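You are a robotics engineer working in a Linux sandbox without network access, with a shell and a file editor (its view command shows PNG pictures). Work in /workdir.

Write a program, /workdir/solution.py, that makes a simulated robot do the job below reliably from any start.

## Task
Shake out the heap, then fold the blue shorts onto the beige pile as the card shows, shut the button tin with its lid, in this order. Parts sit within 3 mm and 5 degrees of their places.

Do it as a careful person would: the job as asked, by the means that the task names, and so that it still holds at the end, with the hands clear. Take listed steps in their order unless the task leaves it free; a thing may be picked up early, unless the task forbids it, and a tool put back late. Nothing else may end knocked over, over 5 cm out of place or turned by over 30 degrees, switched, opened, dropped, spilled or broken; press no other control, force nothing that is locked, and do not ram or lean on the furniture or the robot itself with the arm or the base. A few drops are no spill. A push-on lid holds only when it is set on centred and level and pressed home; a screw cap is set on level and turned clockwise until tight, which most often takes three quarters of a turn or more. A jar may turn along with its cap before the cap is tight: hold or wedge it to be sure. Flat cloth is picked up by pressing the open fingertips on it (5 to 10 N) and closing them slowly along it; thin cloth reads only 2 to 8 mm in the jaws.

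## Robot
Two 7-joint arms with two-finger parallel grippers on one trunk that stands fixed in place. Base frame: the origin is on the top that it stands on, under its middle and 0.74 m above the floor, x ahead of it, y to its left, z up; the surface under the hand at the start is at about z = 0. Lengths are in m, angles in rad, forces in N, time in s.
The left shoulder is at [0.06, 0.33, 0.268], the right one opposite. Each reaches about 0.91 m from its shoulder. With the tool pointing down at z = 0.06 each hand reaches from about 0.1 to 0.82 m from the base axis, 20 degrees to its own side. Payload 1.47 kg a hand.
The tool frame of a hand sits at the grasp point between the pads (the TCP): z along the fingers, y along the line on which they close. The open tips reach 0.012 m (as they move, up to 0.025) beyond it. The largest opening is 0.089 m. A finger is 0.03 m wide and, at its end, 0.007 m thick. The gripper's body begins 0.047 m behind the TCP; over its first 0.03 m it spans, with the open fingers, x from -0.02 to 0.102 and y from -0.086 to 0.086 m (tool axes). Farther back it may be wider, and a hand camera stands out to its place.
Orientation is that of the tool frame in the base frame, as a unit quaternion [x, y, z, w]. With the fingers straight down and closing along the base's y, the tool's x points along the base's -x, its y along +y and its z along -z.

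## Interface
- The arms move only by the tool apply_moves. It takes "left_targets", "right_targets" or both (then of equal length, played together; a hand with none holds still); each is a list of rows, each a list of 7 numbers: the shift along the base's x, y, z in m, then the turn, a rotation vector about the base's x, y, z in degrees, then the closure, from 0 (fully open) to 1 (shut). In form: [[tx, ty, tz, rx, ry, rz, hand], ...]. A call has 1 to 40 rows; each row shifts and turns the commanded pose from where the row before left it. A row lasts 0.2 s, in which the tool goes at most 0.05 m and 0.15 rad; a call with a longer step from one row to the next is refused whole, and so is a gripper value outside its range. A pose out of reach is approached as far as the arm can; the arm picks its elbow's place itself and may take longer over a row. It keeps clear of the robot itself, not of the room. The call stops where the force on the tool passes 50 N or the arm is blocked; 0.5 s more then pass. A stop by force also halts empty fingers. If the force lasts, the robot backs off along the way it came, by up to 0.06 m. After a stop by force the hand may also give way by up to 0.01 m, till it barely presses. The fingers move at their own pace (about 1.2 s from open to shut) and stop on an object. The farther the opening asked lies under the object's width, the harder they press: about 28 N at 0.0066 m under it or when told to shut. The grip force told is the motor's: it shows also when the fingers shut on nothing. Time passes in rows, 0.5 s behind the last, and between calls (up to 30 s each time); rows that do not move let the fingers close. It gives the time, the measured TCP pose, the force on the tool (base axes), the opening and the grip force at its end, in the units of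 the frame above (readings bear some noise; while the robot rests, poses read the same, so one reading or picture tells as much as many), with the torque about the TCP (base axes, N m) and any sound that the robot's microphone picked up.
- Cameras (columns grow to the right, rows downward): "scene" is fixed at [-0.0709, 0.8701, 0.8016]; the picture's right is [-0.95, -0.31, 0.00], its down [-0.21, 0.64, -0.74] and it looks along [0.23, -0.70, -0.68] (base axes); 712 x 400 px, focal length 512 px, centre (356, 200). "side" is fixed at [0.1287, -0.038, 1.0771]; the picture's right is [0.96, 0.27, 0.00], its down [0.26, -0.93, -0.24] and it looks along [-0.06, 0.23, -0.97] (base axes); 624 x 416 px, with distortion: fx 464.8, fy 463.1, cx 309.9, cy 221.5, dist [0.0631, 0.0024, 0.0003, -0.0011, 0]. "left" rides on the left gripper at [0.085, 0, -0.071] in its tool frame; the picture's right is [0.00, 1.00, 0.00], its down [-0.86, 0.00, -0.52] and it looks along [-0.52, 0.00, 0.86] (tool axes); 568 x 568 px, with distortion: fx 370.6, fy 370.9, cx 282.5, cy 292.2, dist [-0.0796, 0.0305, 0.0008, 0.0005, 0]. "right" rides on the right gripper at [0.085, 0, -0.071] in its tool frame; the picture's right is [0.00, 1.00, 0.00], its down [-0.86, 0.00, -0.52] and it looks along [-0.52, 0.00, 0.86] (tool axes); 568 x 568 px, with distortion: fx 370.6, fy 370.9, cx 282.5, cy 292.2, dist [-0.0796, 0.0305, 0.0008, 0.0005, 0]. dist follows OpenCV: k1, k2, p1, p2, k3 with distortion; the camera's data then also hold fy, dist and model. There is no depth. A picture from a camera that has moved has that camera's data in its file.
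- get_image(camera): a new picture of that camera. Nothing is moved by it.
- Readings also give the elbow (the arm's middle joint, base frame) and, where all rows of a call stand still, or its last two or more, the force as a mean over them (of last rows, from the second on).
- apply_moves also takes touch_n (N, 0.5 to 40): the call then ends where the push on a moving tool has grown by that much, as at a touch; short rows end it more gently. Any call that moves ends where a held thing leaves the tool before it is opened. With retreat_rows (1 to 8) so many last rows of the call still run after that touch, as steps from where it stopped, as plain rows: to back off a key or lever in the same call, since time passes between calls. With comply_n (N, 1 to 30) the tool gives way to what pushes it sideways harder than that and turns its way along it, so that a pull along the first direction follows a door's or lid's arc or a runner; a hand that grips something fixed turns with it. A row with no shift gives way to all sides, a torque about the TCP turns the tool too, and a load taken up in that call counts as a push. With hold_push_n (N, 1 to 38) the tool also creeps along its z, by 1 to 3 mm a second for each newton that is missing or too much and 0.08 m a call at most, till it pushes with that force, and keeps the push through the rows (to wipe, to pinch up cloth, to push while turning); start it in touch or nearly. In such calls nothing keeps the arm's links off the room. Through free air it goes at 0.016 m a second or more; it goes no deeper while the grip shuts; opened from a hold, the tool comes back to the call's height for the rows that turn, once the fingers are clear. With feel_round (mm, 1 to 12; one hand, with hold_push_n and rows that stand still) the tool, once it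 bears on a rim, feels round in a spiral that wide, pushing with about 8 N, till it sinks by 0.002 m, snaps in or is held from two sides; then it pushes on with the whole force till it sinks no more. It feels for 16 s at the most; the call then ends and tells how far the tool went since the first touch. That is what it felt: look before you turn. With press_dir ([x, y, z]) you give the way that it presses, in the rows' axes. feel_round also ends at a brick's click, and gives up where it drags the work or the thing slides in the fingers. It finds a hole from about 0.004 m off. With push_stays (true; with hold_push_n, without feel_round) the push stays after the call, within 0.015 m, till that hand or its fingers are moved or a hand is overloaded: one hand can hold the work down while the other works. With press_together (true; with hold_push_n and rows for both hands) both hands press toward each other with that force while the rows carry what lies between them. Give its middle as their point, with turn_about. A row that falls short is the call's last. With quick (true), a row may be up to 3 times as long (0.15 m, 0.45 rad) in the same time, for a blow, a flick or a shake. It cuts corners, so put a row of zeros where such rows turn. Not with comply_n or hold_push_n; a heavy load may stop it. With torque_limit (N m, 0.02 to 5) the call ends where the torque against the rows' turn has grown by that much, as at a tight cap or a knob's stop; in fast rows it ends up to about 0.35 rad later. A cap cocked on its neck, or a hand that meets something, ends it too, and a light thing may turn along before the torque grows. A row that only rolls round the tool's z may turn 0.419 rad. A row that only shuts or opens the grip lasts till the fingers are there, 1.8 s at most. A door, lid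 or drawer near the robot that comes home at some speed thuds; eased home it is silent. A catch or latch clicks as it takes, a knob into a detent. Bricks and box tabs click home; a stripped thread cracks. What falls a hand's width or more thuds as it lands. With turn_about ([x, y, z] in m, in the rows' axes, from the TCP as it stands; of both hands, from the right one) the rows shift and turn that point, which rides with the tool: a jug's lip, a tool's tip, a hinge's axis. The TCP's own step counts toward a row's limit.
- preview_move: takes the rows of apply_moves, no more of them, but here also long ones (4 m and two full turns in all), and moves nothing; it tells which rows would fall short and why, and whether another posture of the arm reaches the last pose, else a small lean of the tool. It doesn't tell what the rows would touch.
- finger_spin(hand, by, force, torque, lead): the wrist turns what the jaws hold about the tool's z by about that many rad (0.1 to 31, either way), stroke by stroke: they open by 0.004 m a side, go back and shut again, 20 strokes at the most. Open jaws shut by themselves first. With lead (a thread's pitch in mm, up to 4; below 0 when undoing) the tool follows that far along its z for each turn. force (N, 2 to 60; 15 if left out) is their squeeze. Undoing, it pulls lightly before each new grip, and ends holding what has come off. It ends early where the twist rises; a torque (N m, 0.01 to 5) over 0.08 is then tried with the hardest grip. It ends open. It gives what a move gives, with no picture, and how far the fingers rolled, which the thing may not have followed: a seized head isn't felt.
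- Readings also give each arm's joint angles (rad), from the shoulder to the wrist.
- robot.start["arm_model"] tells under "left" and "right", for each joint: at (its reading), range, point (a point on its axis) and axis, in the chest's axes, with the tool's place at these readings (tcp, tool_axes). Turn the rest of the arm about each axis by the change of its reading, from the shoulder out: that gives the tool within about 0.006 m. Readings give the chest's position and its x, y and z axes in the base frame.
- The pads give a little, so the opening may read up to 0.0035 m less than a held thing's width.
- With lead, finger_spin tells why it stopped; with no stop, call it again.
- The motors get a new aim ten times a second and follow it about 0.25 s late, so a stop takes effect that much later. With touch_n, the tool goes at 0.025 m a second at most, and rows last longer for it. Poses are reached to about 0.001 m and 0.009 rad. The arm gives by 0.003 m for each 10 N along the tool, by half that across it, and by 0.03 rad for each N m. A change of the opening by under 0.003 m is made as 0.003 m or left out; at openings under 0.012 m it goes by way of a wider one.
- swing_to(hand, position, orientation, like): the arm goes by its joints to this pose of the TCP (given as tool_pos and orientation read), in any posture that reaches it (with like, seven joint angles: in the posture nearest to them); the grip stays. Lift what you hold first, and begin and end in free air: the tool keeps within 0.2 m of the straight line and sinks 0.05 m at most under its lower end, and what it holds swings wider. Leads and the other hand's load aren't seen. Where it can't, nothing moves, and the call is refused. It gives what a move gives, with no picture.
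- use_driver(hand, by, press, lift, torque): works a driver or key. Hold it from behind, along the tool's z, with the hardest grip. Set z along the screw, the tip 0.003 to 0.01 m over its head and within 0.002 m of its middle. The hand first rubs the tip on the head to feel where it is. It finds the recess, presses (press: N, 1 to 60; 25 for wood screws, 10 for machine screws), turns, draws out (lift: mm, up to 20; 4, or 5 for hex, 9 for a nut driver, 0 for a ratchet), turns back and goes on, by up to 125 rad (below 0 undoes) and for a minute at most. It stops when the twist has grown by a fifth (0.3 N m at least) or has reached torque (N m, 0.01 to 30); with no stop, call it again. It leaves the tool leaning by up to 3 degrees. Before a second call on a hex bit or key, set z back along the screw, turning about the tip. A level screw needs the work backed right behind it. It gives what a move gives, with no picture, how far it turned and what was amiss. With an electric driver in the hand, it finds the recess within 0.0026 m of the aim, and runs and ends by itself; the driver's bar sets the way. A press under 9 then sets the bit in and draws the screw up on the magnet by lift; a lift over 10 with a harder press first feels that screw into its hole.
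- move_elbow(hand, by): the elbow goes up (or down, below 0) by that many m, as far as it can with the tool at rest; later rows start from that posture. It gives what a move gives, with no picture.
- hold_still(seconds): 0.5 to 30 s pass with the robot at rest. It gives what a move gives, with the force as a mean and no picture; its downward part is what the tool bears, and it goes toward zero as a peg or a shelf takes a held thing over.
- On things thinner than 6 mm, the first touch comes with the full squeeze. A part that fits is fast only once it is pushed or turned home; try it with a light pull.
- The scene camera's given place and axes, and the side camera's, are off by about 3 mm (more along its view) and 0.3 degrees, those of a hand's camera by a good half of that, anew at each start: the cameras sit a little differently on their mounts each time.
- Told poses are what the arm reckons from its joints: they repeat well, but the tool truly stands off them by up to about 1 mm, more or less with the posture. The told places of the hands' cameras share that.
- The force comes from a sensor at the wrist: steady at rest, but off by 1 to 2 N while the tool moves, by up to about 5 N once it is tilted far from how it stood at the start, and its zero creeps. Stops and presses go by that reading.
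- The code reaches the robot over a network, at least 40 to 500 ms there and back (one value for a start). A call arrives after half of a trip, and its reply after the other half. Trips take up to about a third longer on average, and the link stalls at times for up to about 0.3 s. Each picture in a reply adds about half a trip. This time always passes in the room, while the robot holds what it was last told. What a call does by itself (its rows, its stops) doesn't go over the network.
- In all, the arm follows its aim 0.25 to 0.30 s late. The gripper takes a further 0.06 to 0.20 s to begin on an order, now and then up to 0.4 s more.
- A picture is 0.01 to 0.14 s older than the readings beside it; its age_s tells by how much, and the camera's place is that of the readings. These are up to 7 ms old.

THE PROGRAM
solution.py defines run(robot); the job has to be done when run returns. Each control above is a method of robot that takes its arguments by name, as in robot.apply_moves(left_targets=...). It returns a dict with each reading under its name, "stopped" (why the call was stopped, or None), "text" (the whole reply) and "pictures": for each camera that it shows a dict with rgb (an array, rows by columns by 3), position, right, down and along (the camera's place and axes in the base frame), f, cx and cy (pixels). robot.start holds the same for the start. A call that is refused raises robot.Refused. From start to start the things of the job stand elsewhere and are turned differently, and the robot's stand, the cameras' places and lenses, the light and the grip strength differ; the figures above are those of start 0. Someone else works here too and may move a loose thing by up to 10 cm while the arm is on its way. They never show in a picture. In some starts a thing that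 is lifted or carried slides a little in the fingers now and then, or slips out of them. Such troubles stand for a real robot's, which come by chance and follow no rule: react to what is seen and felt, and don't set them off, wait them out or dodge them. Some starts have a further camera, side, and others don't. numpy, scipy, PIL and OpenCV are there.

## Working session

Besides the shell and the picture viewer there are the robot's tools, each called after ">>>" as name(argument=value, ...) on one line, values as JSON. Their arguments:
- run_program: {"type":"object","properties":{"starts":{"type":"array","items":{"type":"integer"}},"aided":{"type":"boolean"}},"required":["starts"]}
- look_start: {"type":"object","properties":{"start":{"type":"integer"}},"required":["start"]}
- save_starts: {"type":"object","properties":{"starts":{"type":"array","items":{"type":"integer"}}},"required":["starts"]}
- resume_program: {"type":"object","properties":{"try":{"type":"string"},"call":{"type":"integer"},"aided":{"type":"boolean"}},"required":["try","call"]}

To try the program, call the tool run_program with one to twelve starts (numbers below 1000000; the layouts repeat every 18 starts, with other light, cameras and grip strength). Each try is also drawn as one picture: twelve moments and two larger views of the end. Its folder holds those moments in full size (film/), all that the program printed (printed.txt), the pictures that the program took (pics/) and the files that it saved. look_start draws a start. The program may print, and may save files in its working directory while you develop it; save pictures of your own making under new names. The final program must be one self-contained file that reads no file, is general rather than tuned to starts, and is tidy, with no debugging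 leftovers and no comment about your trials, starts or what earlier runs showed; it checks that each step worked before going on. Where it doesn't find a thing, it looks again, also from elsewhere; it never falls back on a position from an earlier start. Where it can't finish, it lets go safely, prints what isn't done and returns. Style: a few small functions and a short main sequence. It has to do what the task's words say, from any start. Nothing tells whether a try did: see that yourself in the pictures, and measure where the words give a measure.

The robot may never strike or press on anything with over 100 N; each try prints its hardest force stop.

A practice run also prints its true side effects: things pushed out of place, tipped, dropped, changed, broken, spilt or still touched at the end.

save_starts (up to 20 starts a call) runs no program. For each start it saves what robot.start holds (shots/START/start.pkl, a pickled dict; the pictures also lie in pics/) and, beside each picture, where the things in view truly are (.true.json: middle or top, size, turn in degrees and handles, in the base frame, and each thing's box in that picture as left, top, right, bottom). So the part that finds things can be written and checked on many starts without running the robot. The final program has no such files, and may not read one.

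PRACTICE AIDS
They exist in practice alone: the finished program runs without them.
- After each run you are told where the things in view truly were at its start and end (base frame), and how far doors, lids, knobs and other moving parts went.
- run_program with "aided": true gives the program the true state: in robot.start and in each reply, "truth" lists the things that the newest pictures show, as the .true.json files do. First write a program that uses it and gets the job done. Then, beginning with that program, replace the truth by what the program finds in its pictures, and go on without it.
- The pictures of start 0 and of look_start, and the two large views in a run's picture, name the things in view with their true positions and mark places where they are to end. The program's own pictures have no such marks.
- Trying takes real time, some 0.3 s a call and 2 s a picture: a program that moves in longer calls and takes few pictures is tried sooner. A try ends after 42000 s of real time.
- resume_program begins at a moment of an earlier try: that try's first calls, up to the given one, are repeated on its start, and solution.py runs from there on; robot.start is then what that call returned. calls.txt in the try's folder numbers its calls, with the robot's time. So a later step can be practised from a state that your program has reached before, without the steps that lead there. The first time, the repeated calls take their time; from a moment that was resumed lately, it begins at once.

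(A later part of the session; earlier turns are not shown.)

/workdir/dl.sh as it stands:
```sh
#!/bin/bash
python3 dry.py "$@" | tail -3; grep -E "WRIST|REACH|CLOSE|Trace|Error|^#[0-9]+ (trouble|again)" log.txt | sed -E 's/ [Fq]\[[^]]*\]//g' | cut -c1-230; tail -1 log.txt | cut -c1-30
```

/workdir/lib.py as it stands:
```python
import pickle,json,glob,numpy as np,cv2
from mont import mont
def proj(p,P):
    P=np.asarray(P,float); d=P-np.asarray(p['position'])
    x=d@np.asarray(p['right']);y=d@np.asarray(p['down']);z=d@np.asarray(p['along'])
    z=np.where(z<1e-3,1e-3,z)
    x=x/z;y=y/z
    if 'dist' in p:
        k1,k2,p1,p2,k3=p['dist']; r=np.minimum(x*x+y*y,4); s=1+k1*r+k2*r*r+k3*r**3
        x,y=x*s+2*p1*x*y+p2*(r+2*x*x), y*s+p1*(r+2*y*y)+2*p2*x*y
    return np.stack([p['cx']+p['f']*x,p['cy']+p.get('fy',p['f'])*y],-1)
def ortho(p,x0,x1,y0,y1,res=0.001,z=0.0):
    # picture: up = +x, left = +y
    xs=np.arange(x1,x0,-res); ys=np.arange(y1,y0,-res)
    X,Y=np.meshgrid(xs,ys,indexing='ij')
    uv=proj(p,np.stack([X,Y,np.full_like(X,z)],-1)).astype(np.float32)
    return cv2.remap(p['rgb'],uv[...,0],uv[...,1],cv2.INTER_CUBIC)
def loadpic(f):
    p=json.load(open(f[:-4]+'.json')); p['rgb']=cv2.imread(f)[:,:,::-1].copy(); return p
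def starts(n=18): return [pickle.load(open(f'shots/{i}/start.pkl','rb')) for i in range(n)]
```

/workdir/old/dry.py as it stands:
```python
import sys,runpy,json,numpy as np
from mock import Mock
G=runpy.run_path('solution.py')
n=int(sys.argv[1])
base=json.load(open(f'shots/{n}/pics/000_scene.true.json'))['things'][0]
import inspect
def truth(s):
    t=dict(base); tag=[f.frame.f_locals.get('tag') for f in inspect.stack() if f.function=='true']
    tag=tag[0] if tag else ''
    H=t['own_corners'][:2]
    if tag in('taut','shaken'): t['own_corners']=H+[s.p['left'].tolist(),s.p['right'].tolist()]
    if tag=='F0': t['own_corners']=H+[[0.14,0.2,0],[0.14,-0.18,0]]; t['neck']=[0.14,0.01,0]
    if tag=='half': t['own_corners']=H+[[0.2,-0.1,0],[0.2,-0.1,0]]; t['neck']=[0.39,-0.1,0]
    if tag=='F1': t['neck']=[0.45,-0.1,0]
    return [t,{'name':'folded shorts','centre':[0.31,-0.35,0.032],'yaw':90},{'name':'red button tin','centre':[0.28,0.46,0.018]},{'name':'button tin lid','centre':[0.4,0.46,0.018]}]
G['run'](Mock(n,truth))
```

```bash
cd /workdir; sed -n 378,512p main.py
```

```text
def locate_pile(arms):
    for x, y, height in ((0.36, -0.36, 0.465), (0.34, -0.28, 0.55), (0.30, -0.40, 0.55)):
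        arms.move({"right": overhead("right", x, y, height)}, speed=0.08)
        pile = find_pile(arms.picture("right"))
        if pile:
            return pile
    raise Trouble("the pile is not seen")


def survey(arms, pile, y, thickness=0.005, hands=HANDS):
    """Map of the shorts from the hands, held over the table beside y, or from one hand over it."""
    arms.move({h: overhead(h, 0.32, y + 0.17 * SIDE[h]) if len(hands) > 1 else overhead(h, 0.25, y, 0.56) for h in hands}, speed=0.08)
    cloth = cloth_map([arms.picture(h) for h in hands], pile, thickness)
    if cloth.sum() * CELL ** 2 < 0.01:
        raise Trouble("the shorts are not seen")
    return cloth


def pinch(arms, pile, grips, thickness=0.006, force=6):
    """Press the open fingertips on the cloth and close them along it."""
    floor = ground(pile)
    away = {h: np.linalg.norm(GRID - g.at, axis=2) for h, g in grips.items()}
    z = {h: floor[away[h] < 0.025 + g.gap / 2].max() + thickness + 0.004 for h, g in grips.items()}
    sink = max(z[h] - floor[away[h] < 0.008].min() for h in grips)
    over = {h: tips_at(h, g.at, z[h] + 0.07, g.yaw, (g.lean[0], -20 * SIDE[h]), gap=g.gap) for h, g in grips.items()}
    arms.move({**over, "speed": 0.08}, {h: tips_at(h, g.at, z[h], g.yaw, g.lean) for h, g in grips.items()})
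    if any(arms.tcp(h)[2] > z[h] + TIPS + 0.015 for h in grips):
        raise Trouble("the hand does not get to the cloth")
    still = {h: {} for h in grips}
    arms.carry(grips, {**still, "rows": int(sink / 0.0032) + 1}, {**{h: dict(gap=0.0) for h in grips}, "rows": 6}, still, hold_push_n=force)


def take_heap(arms, pile):
    """Pinch the shorts at a tip of their outline; tells which hand has them."""
    cloth = survey(arms, pile, 0.03, 0.02)
    points = GRID[cloth & (GX > 0.15) & (GX < TABLE_EDGE - 0.02)]
    middle = points.mean(0)
    tip = points[np.argmax(np.linalg.norm(points - middle, axis=1))]
    inward = unit(points[np.linalg.norm(points - tip, axis=1) < 0.07].mean(0) - tip)
    spot = tip + 0.025 * inward
    hand = "left" if spot[1] > 0 else "right"
    if np.linalg.norm(spot - SHOULDER[hand][:2]) < 0.22:
        hand = OTHER[hand]
    arms.move({OTHER[hand]: overhead(OTHER[hand], 0.36, 0.42 * -SIDE[hand])}, speed=0.08)
    pinch(arms, pile, {hand: Grip(spot, (bearing(inward) + 90) % 180 - 90, 0.055)}, thickness=0.02)
    arms.carry([hand], {hand: dict(up=0.12)})
    return hand


def views(arms, hand, turns):
    pics = []
    for turn in turns:
        if pics:
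            arms.move({hand: viewpoint(hand, turn)}, speed=0.08)
        pics.append(arms.picture(hand))
    return pics


def find_lowest(arms, holder, length, yaw):
    """Shake the shorts by one hand, calm them on the table and find their lowest tip above it."""
    free = OTHER[holder]
    level = dict(at=[*HANG_AT, HANG_TOP], yaw=yaw * SIDE[holder], lean=50 * unit(HANG_AT - SHOULDER[holder][:2]))
    arms.carry([holder], {holder: level, free: viewpoint(free), "speed": 0.07}, *shake([holder], 2))
    empties = views(arms, free, VIEW_TURNS)[::-1]
    arms.carry([holder], {holder: dict(z=length - 0.1), "speed": 0.08}, {"rows": 2}, {holder: dict(z=length + 0.08), "speed": 0.03})
    for _ in range(8):
        bottom = lower_edge(arms.picture(free), empties[0])[abs(np.linalg.norm(GRID - arms.tcp(free)[:2], axis=2) - 0.22) < CELL].min()
        note("hang", arms=arms, holder=holder, bottom=bottom)
        if 0.058 < bottom < 0.105:
            return lowest_tip(views(arms, free, VIEW_TURNS[::-1]), empties)
        step = 0.08 - np.clip(bottom, 0, 0.15)
        arms.carry([holder], {holder: dict(z=np.clip(arms.tcp(holder)[2] + step, 0.25, HANG_TOP)), "speed": 0.03})
    raise Trouble("the hanging shorts are not seen")


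def take_lowest(arms, holder, length):
    """Grip the lowest tip with the free hand; tells how far it hung below the other."""
    free = OTHER[holder]
    for yaw in (60, 0, 110, 30):
        tip = find_lowest(arms, holder, length, yaw)
        tip = note("tip", arms=arms, holder=holder, tip=tip) or tip
        length = arms.tcp(holder)[2] - tip[2]

        def jaws(back, z):
            return {**sideways(free, np.array(tip), back, z, 90, 68), "gap": 0.07}

        arms.carry([holder], {holder: dict(z=length + 0.155), free: jaws(0.14, 0.14), "speed": 0.03}, {free: jaws(0.008, 0.135)},
                   {free: jaws(0.008, 0.174), "speed": 0.025})
        note("before grip", arms=arms, free=free)
        arms.carry([holder], {free: dict(gap=0.0)})
        note("gripped", arms=arms, free=free)
        if arms.holds(free):
            return np.linalg.norm(arms.tcp(holder) - arms.tcp(free))
        arms.move({free: dict(gap=FULL)}, {free: viewpoint(free)})
    raise Trouble("the lowest tip was missed")


def hand_over(arms, giver, length):
    """Bring the lower hand up, and open the other once it is below."""
    taker, apart = OTHER[giver], max(0.22, 0.5 * length)

    def pair(z_giver, z_taker):
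        return {h: dict(at=[HANG_AT[0], HANG_AT[1] + SIDE[h] * apart / 2, z], yaw=90 * SIDE[h], lean=[0, -35 * SIDE[h]])
                for h, z in ((giver, z_giver), (taker, z_taker))}

    arms.carry([taker], pair(0.5, 0.5), pair(0.35, 0.35 + 0.6 * length), {giver: dict(gap=FULL)},
               {giver: sideways(giver, HANG_AT, 0.26, 0.3)}, speed=0.07)
    return taker


def lay_open(arms, y, length):
    """Shake the shorts by both hands, swing their lower edge in and draw them out on the table."""

    def pair(x, z, **more):
        return {**{h: dict(at=[x, y + SIDE[h] * 0.43 * length, z], yaw=90 * SIDE[h], lean=[0, 0]) for h in HANDS}, **more}

    arms.carry(HANDS, pair(0.33, 0.62, speed=0.07), *shake(HANDS, 3))
    note("spread", arms=arms)
    arms.carry(HANDS, pair(0.18, 0.535, rows=4), pair(0.18, 0.495), pair(0.19, 0.455), pair(0.22, 0.42),
               pair(0.38, 0.29), pair(0.54, 0.15), pair(0.595, 0.07), speed=0.05)
    note("laid held", arms=arms)


def open_shorts(cloth):
    """Frame of the shorts if they lie open."""
    points = GRID[cloth]
    right, left = (points[np.argmax(points @ [-1, 0.75 * side])] for side in (-1, 1))
    shorts = Frame((left + right) / 2, bearing(left - right) - 90)
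    fit = overlap(cloth, shorts, np.vstack([HALF, HALF[::-1] * [1, -1]]), 0.26)
    good = fit > 0.85 and abs(shorts.angle) < 15
    good = note("open", cloth=cloth, frame=shorts, fit=fit, waist=np.linalg.norm(left - right), good=good) or good
    return shorts if good else None
```

```bash
cd /workdir; cat dry.py; cat lg.py; cat fin.py; cat pn.py; cat dual.py; ls runs
```

```text
import sys,numpy as np
from mock import Mock
src=open('main.py').read()+open('dev.py').read()+"VARIANTS={}\n"+open('fake.py').read()+"REAL=False\n"
G={}; exec(src,G)
yp=float(sys.argv[1]); ang=float(sys.argv[2])
G['find_pile']=lambda pic: G['Frame'](np.array([0.31,yp])-G['Frame']([0,0],ang).at(0.131,0.158),ang)
G['P'].update(eval(sys.argv[3]) if len(sys.argv)>3 else {})
G['run'](Mock(0))
import sys,re
full='-f' in sys.argv
for s in [a for a in sys.argv[2:] if a!='-f']:
    print('==',s); line=''
    for l in open(f'runs/{sys.argv[1]}_start{s}/log.txt'):
        l=l.rstrip()
        l=re.sub(r'np.float64\((-?\d\.\d{1,3})\d*\)',r'\1',re.sub(r'(\d\.\d{3})\d+',r'\1',l))
        if l.startswith('  #'):
            if 'touch' in l or 'changed by as much' in l or 'hold' in l and 'OFF' not in l: continue
            if 'OFF' in l or 'stop' in l or 'left the' in l or 'slip' in l or re.search(r'\] [a-zA-Z]{2}',l): print(re.sub(r' (q|F)\[[^]]*\]','',l).replace('0.','.')[:190])
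        elif l.startswith(('#','HELD','MISSED','Trace')):
            if re.match(r'#(\d+ (hang|before grip|spread|laid held|leg held|stretched|over pile|on pile|put back|pressed|tip)|disc|lid)',l) and not full: continue
            m=re.match(r'#(\d+) gripped (\[.*?\]) (w\S+) TRUE (\[\[.*?\]\])',l)
            if m:
                import numpy as np
                d=np.linalg.norm(np.array(eval(m[4]))-eval(m[2]),axis=1); print(f'#{m[1]} grip {m[3]}',['H0','H1','W2','W3'][d.argmin()],int(1000*d.min())); continue
            l=re.sub(r' TRUE .*','',l)
            print(l.replace('0.','.')[:190])
# fin.py RUN starts : final overhead views in the pile's frame, with the pile outline
import sys,re,numpy as np,cv2
from lib import *
from pn import find
OUT=np.array([[0,0],[0,0.19],[0.04,0.19],[0.075,0.205],[0.075,0.30],[0.24,0.29],[0.27,0.278],[0.27,0]])
def pview(f,o,a,z=0.058,res=0.0009,box=(-0.05,0.33,-0.05,0.35),outline=OUT):
    p=loadpic(f); a=np.radians(a); A=np.array([[np.cos(a),np.sin(a)],[-np.sin(a),np.cos(a)]])
    U,V=np.meshgrid(np.arange(box[1],box[0],-res),np.arange(box[3],box[2],-res),indexing='ij')
    XY=o+np.stack([U,V],-1)@A
    uv=proj(p,np.dstack([XY,np.full(U.shape,z)])).astype(np.float32)
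    im=cv2.remap(p['rgb'],uv[...,0],uv[...,1],cv2.INTER_CUBIC).astype(np.float32)
    m=im[...,2]>im[...,0]
    if m.any(): im*=115/np.median(im[m])
    g=np.log(np.maximum(im.mean(2),0)+5); d=cv2.GaussianBlur(g,(0,0),0.0007/res)-cv2.GaussianBlur(g,(0,0),0.005/res)
    im=im*np.exp(np.clip(d,-0.15,0.15)*2*m)[...,None]
    im=np.ascontiguousarray(np.clip(im,0,255).astype(np.uint8)[...,::-1])
    cv2.polylines(im,[np.stack([(box[3]-outline[:,1])/res,(box[1]-outline[:,0])/res],1).astype(np.int32)],True,(0,255,255),1)
    return im
if __name__=='__main__':
    ims=[];lab=[]
    for s in sys.argv[2:]:
        d=f'runs/{sys.argv[1]}_start{s}'
        L=[l for l in open(d+'/log.txt') if re.match(r'#\d+ done pile',l)]
        for l,fs in zip(L,find(d,'done',3)):
            m=re.search(r'pile (\[.*?\]) (\S+)',l)
            ims.append(pview(fs[0],np.array(eval(m[1])),float(m[2]))); lab.append(s)
    cv2.imwrite('v/a.png',mont(ims,4,None,lab))
# pn.py run start tag [k]: picture files taken at the call before the log line with this tag
import sys,re,glob
def calls(d):
    return [l.split()[-1] for l in open(d+'/calls.txt')]
def picmap(d):
    fs=sorted(f for f in glob.glob(d+'/pics/*.png') if not f.split('/')[-1].startswith('000'))
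    idx=[i+1 for i,c in enumerate(calls(d)) if c=='get_image']
    return dict(zip(idx[-len(fs):],fs))
def find(d,tag,k=2):
    m=picmap(d); out=[]
    for l in open(d+'/log.txt'):
        if l.startswith('#') and l.split(' ',1)[1].startswith(tag):
            n=int(l.split()[0][1:]); out.append([m[i] for i in sorted(m) if i<=n][-k:])
    return out
if __name__=='__main__':
    k=int(sys.argv[3])
    for s in sys.argv[4:]:
        for fs in find(f'runs/{sys.argv[1]}_start{s}',sys.argv[2],k): print(','.join(fs))
# dual.py box res cols  left.png,right.png ... : stitched ortho
from lib import *
import sys
def view(fs,box,res,z=0.005):
    x0,x1,y0,y1=box
    xs=np.arange(x1,x0,-res); ys=np.arange(y1,y0,-res); X,Y=np.meshgrid(xs,ys,indexing='ij')
    o=None;best=np.full(X.shape,9.)
    for f in fs:
        p=loadpic(f); im=ortho(p,x0,x1,y0,y1,res,z).astype(np.float32)
        uv=proj(p,np.stack([X,Y,np.full_like(X,z)],-1)); x=(uv[...,0]-p['cx'])/p['f']; y=(uv[...,1]-p['cy'])/p['f']
        d=np.hypot(X-p['position'][0],Y-p['position'][1])+(~(((abs(x)<.34)|(y<.12))&(y<.68)&(abs(x)<.74)&(y>-.76)))*2
        m=im[...,2]>im[...,0]
        if m.any(): im*=115/np.median(im[m])
        if o is None:o=im.copy()
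        o[d<best]=im[d<best]; best=np.minimum(best,d)
    g=np.log(o.mean(2)+5); d=cv2.GaussianBlur(g,(0,0),0.0007/res)-cv2.GaussianBlur(g,(0,0),0.005/res)
    o=o*np.exp(np.clip(d,-0.15,0.15)*2*(o[...,2]>o[...,0]))[...,None]
    o=np.ascontiguousarray(np.clip(o,0,255).astype(np.uint8)[...,::-1])
    for x in np.arange(np.ceil(x0*20)/20,x1,0.05):
        for y in np.arange(np.ceil(y0*20)/20,y1,0.05): cv2.circle(o,(int((y1-y)/res),int((x1-x)/res)),1,(255,255,255),-1)
    for x in np.arange(np.ceil(x0*10)/10,x1,0.1): cv2.putText(o,'%.1f'%x,(2,int((x1-x)/res)+4),0,0.4,(255,255,255))
    for y in np.arange(np.ceil(y0*10)/10,y1,0.1): cv2.putText(o,'%.1f'%y,(int((y1-y)/res)-10,o.shape[0]-4),0,0.4,(255,255,255))
    return o
if __name__=='__main__':
    box=eval(sys.argv[1]); res=float(sys.argv[2]); cols=int(sys.argv[3]); fs=sys.argv[4:]
    cv2.imwrite('v/a.png',mont([view(f.split(','),box,res) for f in fs],cols,None,[f.split(',')[0][5:].replace('pics/','') for f in fs]))
002_start6
003_start6
004_start0
004_start1
004_start2
004_start3
004_start4
004_start5
006_start1
006_start11
006_start13
006_start14
006_start17
006_start22
006_start3
006_start31
006_start4
006_start6
006_start8
006_start9
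007_start0
007_start1
008_start2
008_start3
009_start13
009_start8
009_start9
010_start0
010_start13
010_start3
010_start8
010_start9
011_start0
011_start13
011_start3
011_start4
011_start8
011_start9
012_start0
012_start1
012_start11
012_start13
012_start17
012_start2
012_start3
012_start4
012_start5
012_start6
012_start8
012_start9
013_start3
014_start0
015_start0
015_start1
015_start3
016_start0
016_start1
016_start13
016_start4
016_start5
016_start8
017_start4
018_start0
018_start1
018_start11
018_start13
018_start17
018_start2
018_start3
018_start4
018_start5
018_start6
018_start8
018_start9
019_start1
019_start10
019_start12
019_start13
019_start15
019_start16
019_start2
019_start3
019_start5
019_start6
019_start7
019_start9
020_start10
021_start10
022_start0
022_start1
022_start10
022_start11
022_start12
022_start17
022_start2
022_start4
022_start6
022_start7
022_start8
022_start9
```

```bash
cd /workdir; sed -n 335,378p main.py; python3 fin.py 022 1 4 6 7 10 9 12
```

```text
    lobe = labels == labels[low]
    return np.array([*GRID[lobe].mean(0), np.percentile(bottom[lobe], 25)])


def find_disc(pic, disc, near, reach):
    """Middle of a round thing within reach of a place, by the contrast along its rim."""
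    shade = np.log(cv2.GaussianBlur(pic["rgb"].astype(np.float32), (0, 0), 0.7) + 10) @ np.float32(disc.mix)
    circle = heading(np.arange(0, 360, 5)).T

    def around(place, reach, step):
        steps = np.arange(-reach, reach, step)
        return place + np.stack(np.meshgrid(steps, steps), -1).reshape(-1, 2)

    def contrast(middles, radius, other, enough):
        rim, beside = (sample(pic, shade, np.insert(middles[:, None] + r * circle, 2, disc.top, 2)) for r in (radius, other))
        return np.tanh((rim - beside) / enough).mean(1)

    middles = around(near, reach, 0.0025)
    scores = contrast(middles, disc.radius - 0.0022, disc.radius + 0.0022, 0.15)
    if disc is TIN:
        scores = np.minimum(scores, 2 * contrast(middles, disc.radius - 0.0022, disc.radius / 2, 0.15))
    middles = around(middles[scores.argmax()], 0.004, 0.0002)
    fits = np.max([contrast(middles, r - 0.0008, r + 0.0008, 0.4) for r in disc.radius * np.arange(0.94, 1.09, 0.02)], axis=0)
    note("disc", disc=disc, score=scores.max(), at=middles[fits.argmax()])
    return middles[fits.argmax()] if scores.max() > disc.least else None


def overlap(cloth, frame, outline, upto):
    """Share that the cloth has in common with an outline, on the table and down to upto."""
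    zone = (frame.local(GRID)[..., 0] < upto) & (GX < TABLE_EDGE)
    shape = frame.mask(outline)
    return (cloth & shape & zone).sum() / max(((cloth | shape) & zone).sum(), 1)


def edge_at(points, down, side):
    """How far the cloth reaches to one side at some distance from the waist."""
    row = points[abs(points[:, 0] - down) < 0.015, 1]
    if not len(row):
        raise Trouble("the shorts do not lie as they should")
    return side * np.percentile(side * row, 99)


# ---------------------------------------------------------------- cloth
```

View /workdir/v/a.png

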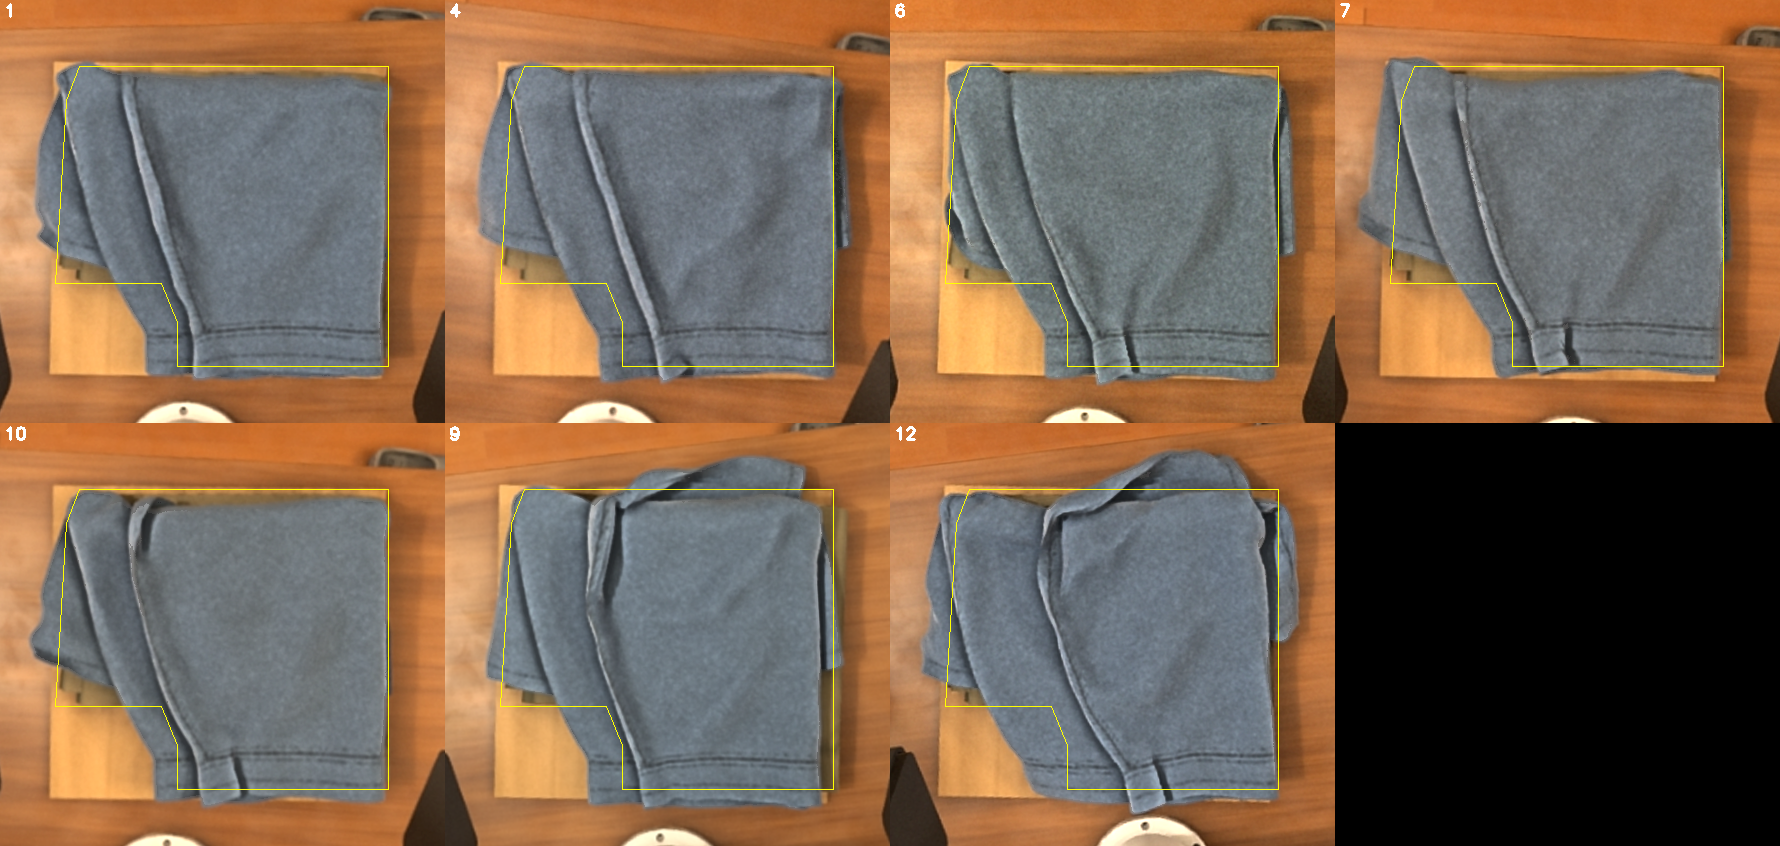

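```bash
cd /workdir; for s in 1 4 9 12 0; do echo == $s; grep -A3 -B2 -E "^#[0-9]+ pressed" runs/022_start$s/log.txt | sed -E 's/TRUE.*//' | cut -c1-420; done; cat kin.py | head -60
```

```text
== 1
  #61 t97.4 r2943 | r [0.221,-0.158,0.03] w19.6 F[0.0,0.1,0.6] q[0.38,-0.36,0.6,3.05,0.48,0.45,1.83]
  #62 t98.9 r2991 | r [0.221,-0.157,0.028] w20.1 F[-0.6,-1.0,5.8] q[0.38,-0.35,0.6,3.05,0.48,0.43,1.83]
#64 pressed w20.4 20.1  
  #65 t102.0 r3091 | l [0.173,0.1,0.028] w20.7 F[2.8,-0.4,5.7] q[1.46,-0.25,-0.44,3.0,-0.3,0.37,2.48] | r [0.164,-0.138,0.032] w19.6 F[0.2,-0.1,0.2] OFF [0.006,0.016,0.004] 0.04 q[0.63,-0.47,0.65,3.1,0.63,0.52,1.94]
  #66 t103.1 r3118 | l [0.171,0.102,0.105] w20.1 F[0.3,0.0,0.2] q[1.44,-0.62,-0.38,2.94,-0.29,0.81,2.5] | r [0.157,-0.155,0.101] w19.6 F[0.1,-0.4,0.2] OFF [-0.007,-0.017,-0.011] 0.04 q[0.64,-0.94,0.56,3.06,0.5,1.03,1.97]
  #67 t105.0 r3143 | l [0.285,0.165,0.394] w88.4 F[-0.3,0.3,-0.1] q[1.62,-1.18,-0.3,2.46,-0.77,1.58,1.07] | r [0.286,-0.194,0.396] w88.7 F[0.7,-0.1,-0.5] q[0.8,-1.14,-0.02,2.54,-0.3,1.28,0.55]
== 4
  #128 t179.4 r4393 | r [0.206,-0.155,0.031] w20.3 F[-0.9,-0.2,0.6] q[0.44,-0.41,0.62,3.08,0.55,0.46,1.76]
  #129 t180.8 r4431 | r [0.206,-0.154,0.029] w20.3 F[-2.0,-1.5,6.7] q[0.44,-0.39,0.63,3.08,0.56,0.45,1.76]
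#131 pressed w20.3 20.3  
  #132 t182.4 r4482 | l [0.172,0.035,0.028] w20.9 F[2.8,0.5,4.6] q[1.12,-0.05,0.09,2.81,0.01,0.38,2.37] | r [0.168,-0.14,0.034] w20.0 F[-0.8,0.0,-0.3] OFF [0.006,0.016,0.005] 0.03 q[0.57,-0.48,0.69,3.08,0.63,0.55,1.92]
  #133 t184.4 r4529 | l [0.171,0.036,0.107] w20.3 F[0.2,0.2,0.2] q[1.11,-0.32,0.1,2.75,0.05,0.71,2.34] | r [0.162,-0.156,0.106] w20.0 F[-0.5,-0.2,0.1] OFF [-0.006,-0.016,-0.008] 0.03 q[0.6,-0.94,0.56,3.05,0.51,1.05,1.93]
  #134 t187.0 r4544 | l [0.285,0.103,0.393] w88.4 F[-0.8,-0.5,0.8] q[1.29,-0.93,-0.16,2.44,-0.54,1.25,0.87] | r [0.283,-0.257,0.394] w88.7 F[-1.6,-0.3,0.1] q[0.74,-1.29,-0.09,2.57,-0.36,1.38,0.53]
== 9
  #63 t95.9 r2834 | r [0.25,-0.137,0.031] w20.5 F[-0.1,-0.3,0.6] q[-0.25,-0.44,1.25,2.89,0.86,0.56,1.67]
  #64 t97.3 r2881 | r [0.251,-0.137,0.028] w20.5 F[-0.8,-0.2,5.4] q[-0.23,-0.39,1.22,2.9,0.81,0.52,1.7]
#66 pressed w19.8 20.5  
  #67 t101.2 r3034 | l [0.174,0.092,0.028] w19.8 F[1.5,-0.3,2.6] q[1.28,-0.22,-0.18,2.99,-0.1,0.36,2.37] | r [0.186,-0.072,0.052] w20.5 F[-0.2,0.3,0.3] OFF [0.027,0.062,0.023] 0.17 q[0.22,-0.51,1.1,2.93,1.06,0.55,1.68] stops so far: 1 stopped in row 12 (right hand): the arm was blocked; the commanded pose is now the measured one
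  #68 t102.9 r3081 | l [0.172,0.091,0.108] w19.8 F[0.1,0.3,0.6] q[1.25,-0.54,-0.13,2.91,-0.09,0.78,2.37] | r [0.182,-0.074,0.128] w20.5 F[-0.3,0.0,0.1] q[0.24,-0.77,0.92,2.77,0.69,1.04,1.85] stops so far: 1
  #69 t105.5 r3091 | l [0.284,0.157,0.394] w89.0 F[0.2,-0.3,0.8] q[1.44,-1.12,-0.24,2.48,-0.67,1.46,0.97] | r [0.281,-0.204,0.391] w89.0 F[-0.2,0.2,-0.2] q[0.54,-1.21,0.09,2.58,-0.11,1.25,0.36] stops so far: 1
== 12
  #61 t94.4 r3051 | r [0.267,-0.104,0.03] w20.1 F[0.1,-0.4,1.5] q[-0.54,-0.54,1.54,2.75,0.97,0.67,1.6]
  #62 t95.8 r3101 | r [0.268,-0.104,0.028] w20.1 F[-1.5,-1.0,6.6] q[-0.55,-0.53,1.55,2.75,0.98,0.66,1.6]
#64 pressed w20.1 20.1  
  #65 t99.8 r3247 | l [0.174,0.112,0.028] w20.1 F[1.4,0.3,2.3] q[1.52,-0.32,-0.57,3.03,-0.46,0.4,2.57] | r [0.156,-0.038,0.039] w20.1 F[0.2,0.4,0.0] OFF [-0.004,0.06,0.011] 0.11 q[0.02,-0.58,1.44,2.81,1.14,0.64,1.67] stops so far: 1 stopped in row 13 (right hand): the arm was blocked; the commanded pose is now the measured one
  #66 t101.7 r3295 | l [0.173,0.113,0.108] w20.1 F[-0.1,0.1,-0.3] q[1.5,-0.7,-0.48,2.96,-0.4,0.86,2.56] | r [0.156,-0.038,0.12] w20.1 F[0.2,0.3,0.5] q[0.14,-0.81,1.11,2.7,0.83,1.07,1.88] stops so far: 1
  #67 t103.6 r3301 | l [0.285,0.178,0.394] w88.7 F[-0.4,0.0,-0.3] q[1.7,-1.23,-0.3,2.46,-0.81,1.67,1.11] | r [0.287,-0.183,0.395] w88.7 F[-0.3,0.3,0.4] q[0.48,-1.14,0.14,2.54,-0.02,1.22,0.3] stops so far: 1
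== 0
  #59 t119.9 r3388 | r [0.22,-0.05,0.029] w19.5 F[0.4,-0.9,1.7] q[-0.41,-0.48,1.61,2.7,0.91,0.64,1.71]
  #60 t121.6 r3452 | r [0.22,-0.05,0.028] w20.1 F[-0.8,-2.0,6.8] q[-0.42,-0.48,1.62,2.7,0.91,0.63,1.71]
#62 pressed w19.5 20.1  
  #63 t124.9 r3562 | l [0.173,0.136,0.027] w20.1 F[4.0,0.1,6.6] q[1.51,-0.42,-0.68,3.09,-0.63,0.46,2.61] | r [0.162,-0.045,0.028] w20.5 F[2.8,0.0,5.4] q[-0.11,-0.52,1.53,2.77,0.98,0.63,1.81]
  #64 t127.1 r3619 | l [0.17,0.137,0.105] w19.5 F[1.1,0.1,-0.2] q[1.5,-0.84,-0.56,3.02,-0.5,0.95,2.59] | r [0.161,-0.046,0.106] w19.5 F[0.2,0.4,-0.4] q[0.16,-0.75,1.11,2.74,0.82,0.99,1.88]
  #65 t129.3 r3630 | l [0.282,0.199,0.393] w88.8 F[1.2,0.0,0.2] q[1.75,-1.31,-0.29,2.47,-0.84,1.78,1.16] | r [0.285,-0.162,0.393] w88.8 F[0.3,0.4,-0.7] q[0.5,-1.1,0.18,2.53,-0.01,1.19,0.32]
import pickle,numpy as np
from scipy.spatial.transform import Rotation as Rot
from scipy.optimize import least_squares
from base import down
S0=pickle.load(open('shots/0/start.pkl','rb')); M=S0['arm_model']; CH=np.array(S0['chest position'])
def fk(h,q,allp=False):
    m=M[h]; R=np.eye(3); t=np.zeros(3); pts=[]
    for i in range(7):
        p=np.array(m['point'][i]); pts.append(R@p+t+CH)
        Ri=Rot.from_rotvec(np.array(m['axis'][i])*(q[i]-m['at'][i])).as_matrix()
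        t=t+R@(p-Ri@p); R=R@Ri
    pos=R@np.array(m['tcp'])+t+CH; Rt=R@np.array(m['tool_axes']).T
    return (pos,Rt,np.array(pts)) if allp else (pos,Rt)
def ik(h,pos,rot,q0,w=0.01):
    rg=np.array(M[h]['range']); q0=np.clip(np.array(q0,float),rg[:,0]+.01,rg[:,1]-.01)
    def f(q):
        p,R=fk(h,q); return np.r_[(p-pos)*5,Rot.from_matrix(R@rot.as_matrix().T).as_rotvec(),w*0.3*(q-q0),0.01*(q[2])]
    r=least_squares(f,q0,bounds=(rg[:,0],rg[:,1])); return r.x,np.linalg.norm(r.fun[:6])
```

```bash
cd /workdir; grep -n -A28 "def fold_onto_pile\|def take_fold_line" old/main019.py | head -90; cat gp.py
```

```text
582:def take_fold_line(arms, pile, shorts, local):
583-    """Pinch both ends of the fold line, and look under the left one whether the lower leg came along."""
584-    for more in (0.0, 0.01, 0.02):
585-        gaps = {"left": P["gap"] + more / 2, "right": 0.05}
586-        downs = {"left": P["fold"] + P["skew"], "right": P["fold"]}
587-        edges = {h: edge_at(local, downs[h], SIDE[h]) for h in HANDS}
588-        bites = {"left": P["bite"] + more, "right": 0.02}
589-        grips = {h: Grip(shorts.at(downs[h], edges[h] - SIDE[h] * bites[h]), shorts.angle + 90 * SIDE[h], gaps[h],
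590-                         -P["lean"] * shorts.axes[1] * (h == "left")) for h in HANDS}
591-        pinch(arms, pile, {h: grips[h] for h in (["left"] if more else HANDS)}, thickness=0.01, force=P["force"])
592-        arms.carry(HANDS, {"left": dict(up=0.09)})
593-        under = [[*shorts.at(downs["left"] + d, edges["left"] - o), 0.003] for d in (-0.01, 0, 0.01) for o in (0.01, 0.02, 0.03)]
594-        pic = arms.picture("left")
595-        left_behind = sample(pic, blue(pic, -0.15), [under]).mean()
596-        note("scooped", arms=arms, at=grips["left"].at, left_behind=left_behind)
597-        if left_behind < 0.5:
598-            return grips
599-        arms.move({"left": dict(up=-0.08)}, {"left": dict(gap=gaps["left"])}, {"left": dict(up=0.08)})
600-    raise Trouble("the lower leg does not come along")
601-
602-
603:def fold_onto_pile(arms, pile, y):
604-    """Lift the doubled shorts by their fold line and draw them out on the pile, waistband on top."""
605-    cloth = survey(arms, pile, y + 0.1)
606-    shorts = doubled_shorts(cloth)
607-    grips = take_fold_line(arms, pile, shorts, shorts.local(GRID[cloth]))
608-    spots = {h: shorts.local(g.at) - [g.gap / 2 - 0.005, 0] for h, g in grips.items()}
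609-
610-    def pair(frame, back, z, lean=0.0, wider=0.0, **more):
611-        return {**{h: tips_at(frame.at(spots[h][0] - back, spots[h][1] + wider * (h == "left")), z, -lean * frame.axes[0],
612-                              yaw=frame.angle + 90 * SIDE[h]) for h in HANDS}, **more}
613-
614-    arms.carry(HANDS, pair(shorts, 0.03, 0.18), pair(shorts, 0.08, 0.38))
615-    before = arms.tcp("left")
616-    arms.carry(HANDS, pair(shorts, 0.08, 0.38, wider=0.05), touch_n=3)
617-    spots["left"][1] += (arms.tcp("left") - before)[:2] @ shorts.axes[1] - 0.006
618-    note("stretched", arms=arms, spots=spots)
619-    target, reach = Frame(pile.at(0, 0.005), pile.angle), np.mean([spot[0] for spot in spots.values()])
620-
621-    def over(down, height, **more):
622-        return pair(target, reach - down, PILE_TOP + height, 30, **more)
623-
624-    arms.carry(HANDS, pair(shorts, 0.08, 0.38), *shake(HANDS, 2, 0.06), over(0.1, reach + 0.08, speed=0.05), {"rows": 2})
625-    note("over pile", arms=arms)
626-    arms.carry(HANDS, over(-0.015, reach + 0.03, rows=5), {"rows": 2}, over(0.03, reach - 0.035), over(reach - 0.04, 0.07, speed=0.03),
627-               over(reach, 0.028, speed=0.02), speed=0.05)
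628-    note("on pile", arms=arms)
629-    arms.move({h: dict(gap=0.05) for h in HANDS}, over(reach + 0.005, 0.045, speed=0.02), over(reach + 0.03, 0.16))
630-
631-
# gp.py RUN hand starts: grip site of the H-fold over the survey picture
import sys,re,numpy as np,cv2
from lib import *
from pn import find
run,hand=sys.argv[1:3]; ims=[];lab=[]
for s in sys.argv[3:]:
    d=f'runs/{run}_start{s}'; L=open(d+'/log.txt').read().split('\n')
    i=[k for k,l in enumerate(L) if re.match(r'#\d+ seam taken',l)][0]
    at=eval(re.search(hand[0]+r' (\[.*?\])',L[i-1])[1]); w=re.findall(r'w([\d.]+)',L[i-1]); w2=re.findall(r' w([\d.]+)',L[i+1])
    n=sum(1 for l in L[:i] if re.match(r'#\d+ open',l))-1
    p=loadpic(find(d,'open',2)[n][1]); res=0.0004; r=0.07; z=at[2]-0.022
    im=np.ascontiguousarray(ortho(p,at[0]-r,at[0]+r,at[1]-r,at[1]+r,res,z)[...,::-1]).astype(np.uint8)
    c=int(r/res)
    for g in(-1,1): cv2.rectangle(im,(c+g*int(0.02/res),c-int(0.015/res)),(c+g*int(0.027/res),c+int(0.015/res)),(0,255,255),1)
    ims.append(im); lab.append(f'{s} w{w[hand=="right"]} > {w2[hand=="right"]}')
cv2.imwrite('v/a.png',mont(ims,4,None,lab))
```

```bash
cd /workdir; for r in 018 019 022; do for d in runs/${r}_start*; do echo -n "$d: "; grep -E "^#[0-9]+ (scooped|hip taken|stretched|over pile|on pile|trouble|lifted|put back)" $d/log.txt | sed -E 's/ TRUE.*//; s/spots=.*//; s/at[ =]\[[^]]*\]//; s/slope.*//' | tr '\n' ' ' | cut -c1-330; echo; done; done
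```

```text
runs/018_start0: #77 scooped {'right': 'S1','left': 'S1'}  w4.3 #81 stretched wider=0.011961634920258762  #84 over pile  #87 on pile  

runs/018_start1: #79 scooped {'right': 'X0','left': 'S1'}  w2.7 #83 stretched wider=0.03612827478533991  #86 over pile  #89 on pile  

runs/018_start11: #63 scooped {'right': 'S1','left': 'S2'}  w4.5 #67 stretched wider=0.01603825408458953  #70 over pile  #73 on pile  

runs/018_start13: #70 trouble the cloth is not in the fingers 

runs/018_start17: #63 scooped {'right': 'S1','left': 'S3'}  w4.0 #67 stretched wider=0.014395614748766853  #70 over pile  #73 on pile  

runs/018_start2: #115 scooped {'right': 'S1','left': 'S2'}  w4.8 #119 stretched wider=0.006706295466531202  #122 over pile  #125 on pile  

runs/018_start3: #121 trouble the lowest tip was missed 

runs/018_start4: #63 scooped {'right': 'X0','left': 'X2'}  w3.2 #65 put back #70 scooped {'right': 'X0','left': 'S1'}  w5.6 #74 stretched wider=0.01880094509712118  #77 over pile  #80 on pile  

runs/018_start5: #81 trouble the shorts are not seen 

runs/018_start6: #75 trouble the shorts are not seen 

runs/018_start8: #63 scooped {'right': 'S1','left': 'S1'}  w4.0 #65 put back #70 scooped {'right': 'S1','left': 'S3'}  w5.2 #72 put back #77 scooped {'right': 'S1','left': 'X1'}  w7.6 #81 stretched wider=0.005074763927037181  #84 over pile  #87 on pile  

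runs/018_start9: #63 scooped {'right': 'X0','left': 'X2'}  w6.7 #67 stretched wider=-0.0007950313965349384  #70 over pile  #73 on pile  

runs/019_start1: #82 scooped  w4.4 10.9 behind 0.00 #86 stretched  #89 over pile  #92 on pile  

runs/019_start10: #78 scooped  w11.2 10.5 behind 0.00 #82 stretched  #85 over pile  #88 on pile  

runs/019_start12: #96 scooped  w6.5 9.2 behind 1.00 #102 scooped  w8.3 4.1 behind 0.33 #106 stretched  #109 over pile  #112 on pile  

runs/019_start13: #68 trouble the cloth is not in the fingers #121 trouble the cloth is not in the fingers 

runs/019_start15: #144 scooped  w7.1 6.4 behind 0.44 #148 stretched  #151 over pile  #154 on pile  

runs/019_start16: 
runs/019_start2: #59 trouble the cloth is not in the fingers #116 trouble the cloth is not in the fingers 

runs/019_start3: #101 trouble the shorts are not seen 

runs/019_start5: #62 trouble the cloth is not in the fingers 

runs/019_start6: #59 trouble the cloth is not in the fingers #134 scooped  w4.4 3.9 behind 0.23 #138 stretched  #141 over pile  #144 on pile  

runs/019_start7: #82 scooped  w7.6 5.7 behind 0.33 #86 stretched  #89 over pile  #92 on pile  

runs/019_start9: #82 scooped  w9.0 6.7 behind 0.67 #88 scooped  w9.6 6.4 behind 0.00 #92 stretched  #95 over pile  #98 on pile  

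runs/022_start0: #73 trouble the cloth is not in the fingers 

runs/022_start1: #85 hip taken w4.1 10.9   #89 stretched w4.1 10.4  #92 over pile w3.6 10.4  #95 on pile w3.6 10.4  

runs/022_start10: #89 hip taken w4.9 10.1   #93 stretched w3.8 7.7  #96 over pile w3.8 7.3  #99 on pile w3.8 7.3  

runs/022_start11: #58 trouble the hanging shorts are not seen #122 trouble the cloth is not in the fingers 

runs/022_start12: #85 hip taken w8.0 8.3   #89 stretched w4.1 8.0  #92 over pile w4.1 7.7  #95 on pile w4.1 7.7  #134 trouble the lid does not sit on the tin #145 trouble the lid is not where it was seen #156 trouble the lid is not where it was seen #163 trouble the lid is not seen #170 trouble the lid is not seen #177 trouble the lid is not seen

runs/022_start17: #81 trouble the cloth is not in the fingers 

runs/022_start2: 
runs/022_start4: #58 trouble the hanging shorts are not seen #152 hip taken w4.9 7.9   #156 stretched w4.3 7.6  #159 over pile w4.3 7.2  #162 on pile w4.3 7.2  

runs/022_start6: #85 hip taken w6.4 9.2   #89 stretched w3.9 8.7  #92 over pile w3.9 8.5  #95 on pile w3.9 8.5  

runs/022_start7: #85 hip taken w6.5 11.0   #89 stretched w4.2 9.1  #92 over pile w3.4 9.1  #95 on pile w3.4 9.1  

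runs/022_start8: #77 trouble the cloth is not in the fingers #143 trouble the hand does not get to the cloth 

runs/022_start9: #87 hip taken w3.8 8.0   #91 stretched w3.8 7.7  #94 over pile w3.5 7.7  #97 on pile w3.5 7.7  
```

```bash
cd /workdir; python3 gp.py 022 right 0 8 11 17 1 4 6 7 9 10 12; for s in 0 8 11 17 1 4 6 7 9 10 12; do echo == $s; grep -B2 -A1 -m1 -E "^#[0-9]+ seam taken" runs/022_start$s/log.txt | sed -E 's/TRUE.*//; s/ q\[[^]]*\]//g; s/np.float64//g; s/(\.[0-9]{3})[0-9]+/\1/g' | cut -c1-260; done
```

```text
== 0
  #68 t134.2 r3658 | l [0.144,-0.154,0.041] w40.3 F[0.5,-0.2,-0.2] | r [0.438,-0.24,0.072] w39.3 F[0.1,-0.4,-0.5]
  #69 t144.6 r4012 | l [0.144,-0.154,0.034] w7.9 F[-0.7,0.8,6.0] OFF [-0.004,0.0,-0.01] 0.01 | r [0.44,-0.239,0.066] w8.3 F[0.7,-0.1,5.8]
#71 seam taken w7.9 8.3 downs={'left': 0.025,'right': (0.320)} ends={'left': array([0.025     ,0.144]),'right': array([0.320,0.215 ])} 
  #72 t147.3 r4130 | l [0.149,-0.124,0.118] w7.6 F[1.7,-0.1,-0.6] OFF [-0.015,-0.287,0.082] 0.39 | r [0.433,-0.209,0.147] w0.0 F[0.2,-0.1,-0.3] OFF [-0.023,-0.429,0.111] 0.01 stopped in row 4 (right hand): the held thing left the tool; the commanded pose is no
== 8
  #72 t113.1 r3096 | l [0.189,-0.217,0.043] w39.6 F[0.2,0.1,0.1] | r [0.447,-0.285,0.07] w39.6 F[0.2,-0.4,-0.2] stops so far: 1
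  #73 t121.9 r3384 | l [0.189,-0.218,0.034] w8.8 F[-1.0,3.9,6.6] OFF [-0.002,-0.001,-0.01] 0.01 | r [0.449,-0.285,0.065] w6.4 F[1.9,-1.1,4.9] OFF [0.001,-0.006,-0.009] 0.02 stops so far: 1
#75 seam taken w8.8 6.4 downs={'left': 0.025,'right': (0.277)} ends={'left': array([0.025     ,0.140]),'right': array([0.277,0.190])} 
  #76 t123.3 r3433 | l [0.189,-0.187,0.118] w8.8 F[0.1,0.0,-0.8] OFF [0.02,-0.285,0.082] 0.35 | r [0.431,-0.251,0.148] w0.0 F[0.3,-0.2,0.1] OFF [0.019,-0.416,0.112] 0.00 stops so far: 1 stopped in row 4 (right hand): the held thing left the tool; the commanded
== 11
  #117 t164.5 r4239 | l [0.19,-0.212,0.073] w40.5 F[0.0,-0.2,0.1] | r [0.428,-0.278,0.074] w39.6 F[0.3,0.0,-0.1] stops so far: 1
  #118 t179.8 r4635 | l [0.191,-0.213,0.045] w3.3 F[-1.4,0.1,5.2] OFF [0.0,-0.0,-0.029] 0.01 | r [0.43,-0.277,0.065] w6.3 F[1.6,0.2,6.9] OFF [0.002,-0.0,-0.009] 0.01 stops so far: 1
#120 seam taken w3.3 6.3 downs={'left': 0.025,'right': (0.256)} ends={'left': array([0.025     ,0.137]),'right': array([0.256,0.190])} 
  #121 t181.6 r4681 | l [0.19,-0.184,0.118] w3.3 F[1.3,0.1,-0.5] OFF [0.019,-0.282,0.082] 0.34 | r [0.412,-0.249,0.147] w0.0 F[0.7,-0.1,-0.2] OFF [0.018,-0.415,0.111] 0.00 stops so far: 1 stopped in row 4 (right hand): the held thing left the tool; the command
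== 17
  #76 t146.0 r3817 | l [0.189,-0.222,0.043] w39.9 F[-0.6,0.0,0.2] | r [0.458,-0.286,0.072] w39.9 F[-0.4,-0.1,-0.1] stops so far: 1
  #77 t157.0 r4247 | l [0.19,-0.222,0.036] w8.3 F[0.7,0.9,5.4] OFF [0.001,-0.002,-0.008] 0.01 | r [0.46,-0.285,0.067] w6.9 F[0.3,-1.3,6.0] stops so far: 1
#79 seam taken w8.3 6.9 downs={'left': 0.025,'right': (0.291)} ends={'left': array([0.025     ,0.141]),'right': array([0.291,0.191])} 
  #80 t160.1 r4355 | l [0.187,-0.191,0.118] w8.3 F[0.8,0.4,-0.3] OFF [0.018,-0.288,0.082] 0.34 | r [0.445,-0.256,0.148] w0.0 F[0.1,-0.2,-0.1] OFF [0.018,-0.419,0.112] 0.01 stops so far: 1 stopped in row 4 (right hand): the held thing left the tool; the command
== 1
  #70 t108.4 r3169 | l [0.166,-0.196,0.043] w39.6 F[-0.1,0.2,-0.2] | r [0.436,-0.262,0.075] w39.3 F[0.3,-0.1,0.4]
  #71 t117.3 r3451 | l [0.167,-0.198,0.033] w8.3 F[-0.2,-1.6,5.9] OFF [-0.0,-0.002,-0.011] 0.00 | r [0.439,-0.261,0.063] w2.4 F[2.4,1.0,6.4] OFF [0.002,0.002,-0.011] 0.01
#73 seam taken w8.3 2.4 downs={'left': 0.025,'right': (0.294)} ends={'left': array([0.025     ,0.138]),'right': array([0.294,0.185])} 
  #74 t122.1 r3585 | l [0.165,0.12,0.032] w8.3 F[-0.2,-0.4,1.1] | r [0.428,0.166,0.034] w2.4 F[1.2,-0.4,3.5]
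== 4
  #137 t190.0 r4567 | l [0.182,-0.259,0.045] w40.0 F[-0.9,0.1,5.9] | r [0.433,-0.324,0.073] w40.0 F[-0.5,-0.1,0.0]
  #138 t199.6 r4807 | l [0.184,-0.258,0.036] w7.9 F[0.6,0.6,6.2] | r [0.434,-0.325,0.066] w2.3 F[0.2,-0.2,5.4]
#140 seam taken w7.9 2.3 downs={'left': 0.025,'right': (0.271)} ends={'left': array([0.025     ,0.137]),'right': array([0.271,0.199])} 
  #141 t204.1 r4956 | l [0.163,0.052,0.033] w7.9 F[0.1,-0.5,1.1] | r [0.401,0.13,0.035] w2.3 F[-0.5,-1.2,1.5]
== 6
  #70 t127.2 r3422 | l [0.171,-0.208,0.043] w40.0 F[-0.1,0.4,-0.3] | r [0.439,-0.285,0.074] w40.0 F[-0.1,-0.1,0.0]
  #71 t137.1 r3710 | l [0.172,-0.209,0.036] w8.0 F[0.4,1.2,5.9] | r [0.442,-0.285,0.066] w6.9 F[0.4,-0.6,5.5] OFF [0.003,-0.001,-0.008] 0.01
#73 seam taken w8.0 6.9 downs={'left': 0.025,'right': (0.292)} ends={'left': array([0.025     ,0.143]),'right': array([0.292,0.188])} 
  #74 t142.5 r3876 | l [0.166,0.108,0.034] w7.6 F[0.0,-1.4,4.1] | r [0.427,0.157,0.036] w2.3 F[-0.1,-2.6,6.2]
== 7
  #70 t107.6 r3216 | l [0.172,-0.176,0.044] w39.5 F[0.1,0.1,0.1] | r [0.443,-0.248,0.073] w39.5 F[0.1,-0.4,-0.1]
  #71 t116.6 r3533 | l [0.175,-0.176,0.036] w6.8 F[0.7,1.9,6.1] | r [0.445,-0.246,0.066] w6.1 F[-0.4,0.6,6.0] OFF [0.001,-0.001,-0.008] 0.01
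#73 seam taken w6.8 6.1 downs={'left': 0.025,'right': (0.295)} ends={'left': array([0.025     ,0.137]),'right': array([0.295,0.192])} 
  #74 t121.7 r3686 | l [0.17,0.133,0.034] w6.5 F[0.5,-1.0,2.3] | r [0.435,0.19,0.034] w3.4 F[-0.3,-2.5,4.4]
== 9
  #72 t108.3 r3114 | l [0.2,-0.2,0.043] w40.0 F[0.1,0.3,0.4] | r [0.432,-0.25,0.07] w40.3 F[-0.2,0.1,0.2] stops so far: 1
  #73 t117.7 r3405 | l [0.2,-0.2,0.036] w8.0 F[-0.3,1.3,5.8] | r [0.433,-0.249,0.065] w7.0 F[0.0,1.7,5.7] OFF [-0.004,-0.001,-0.009] 0.01 stops so far: 1
#75 seam taken w8.0 7.0 downs={'left': 0.025,'right': (0.256)} ends={'left': array([0.025     ,0.141]),'right': array([0.256,0.171])} 
  #76 t121.8 r3538 | l [0.177,0.12,0.034] w3.2 F[-0.2,-1.0,4.3] | r [0.4,0.166,0.035] w3.8 F[-0.4,0.0,1.2] stops so far: 1
== 10
  #74 t148.8 r3877 | l [0.196,-0.242,0.044] w39.5 F[0.2,0.2,-0.1] | r [0.444,-0.306,0.074] w39.5 F[0.2,0.2,0.5] stops so far: 1
  #75 t158.2 r4240 | l [0.197,-0.243,0.037] w8.8 F[0.9,1.2,6.2] | r [0.444,-0.306,0.066] w5.9 F[-0.5,1.8,6.0] stops so far: 1
#77 seam taken w8.8 5.9 downs={'left': 0.025,'right': (0.268)} ends={'left': array([0.025     ,0.141]),'right': array([0.268,0.187])} 
  #78 t164.3 r4415 | l [0.169,0.074,0.034] w8.4 F[0.4,-1.5,3.8] | r [0.404,0.139,0.037] w3.8 F[0.0,-2.7,7.0] stops so far: 1
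== 12
  #70 t108.2 r3346 | l [0.195,-0.176,0.043] w39.6 F[-0.1,0.2,0.0] | r [0.434,-0.238,0.074] w39.9 F[0.3,0.1,0.5] stops so far: 1
  #71 t117.3 r3649 | l [0.197,-0.178,0.036] w8.8 F[0.2,1.7,6.2] | r [0.437,-0.238,0.067] w5.3 F[0.9,-1.1,5.7] OFF [0.004,-0.001,-0.007] 0.01 stops so far: 1
#73 seam taken w8.8 5.3 downs={'left': 0.025,'right': (0.257)} ends={'left': array([0.025     ,0.140]),'right': array([0.257,0.167])} 
  #74 t121.6 r3772 | l [0.176,0.14,0.034] w8.3 F[-0.5,-0.8,3.8] | r [0.4,0.181,0.034] w2.4 F[0.1,-1.3,2.9] stops so far: 1
```

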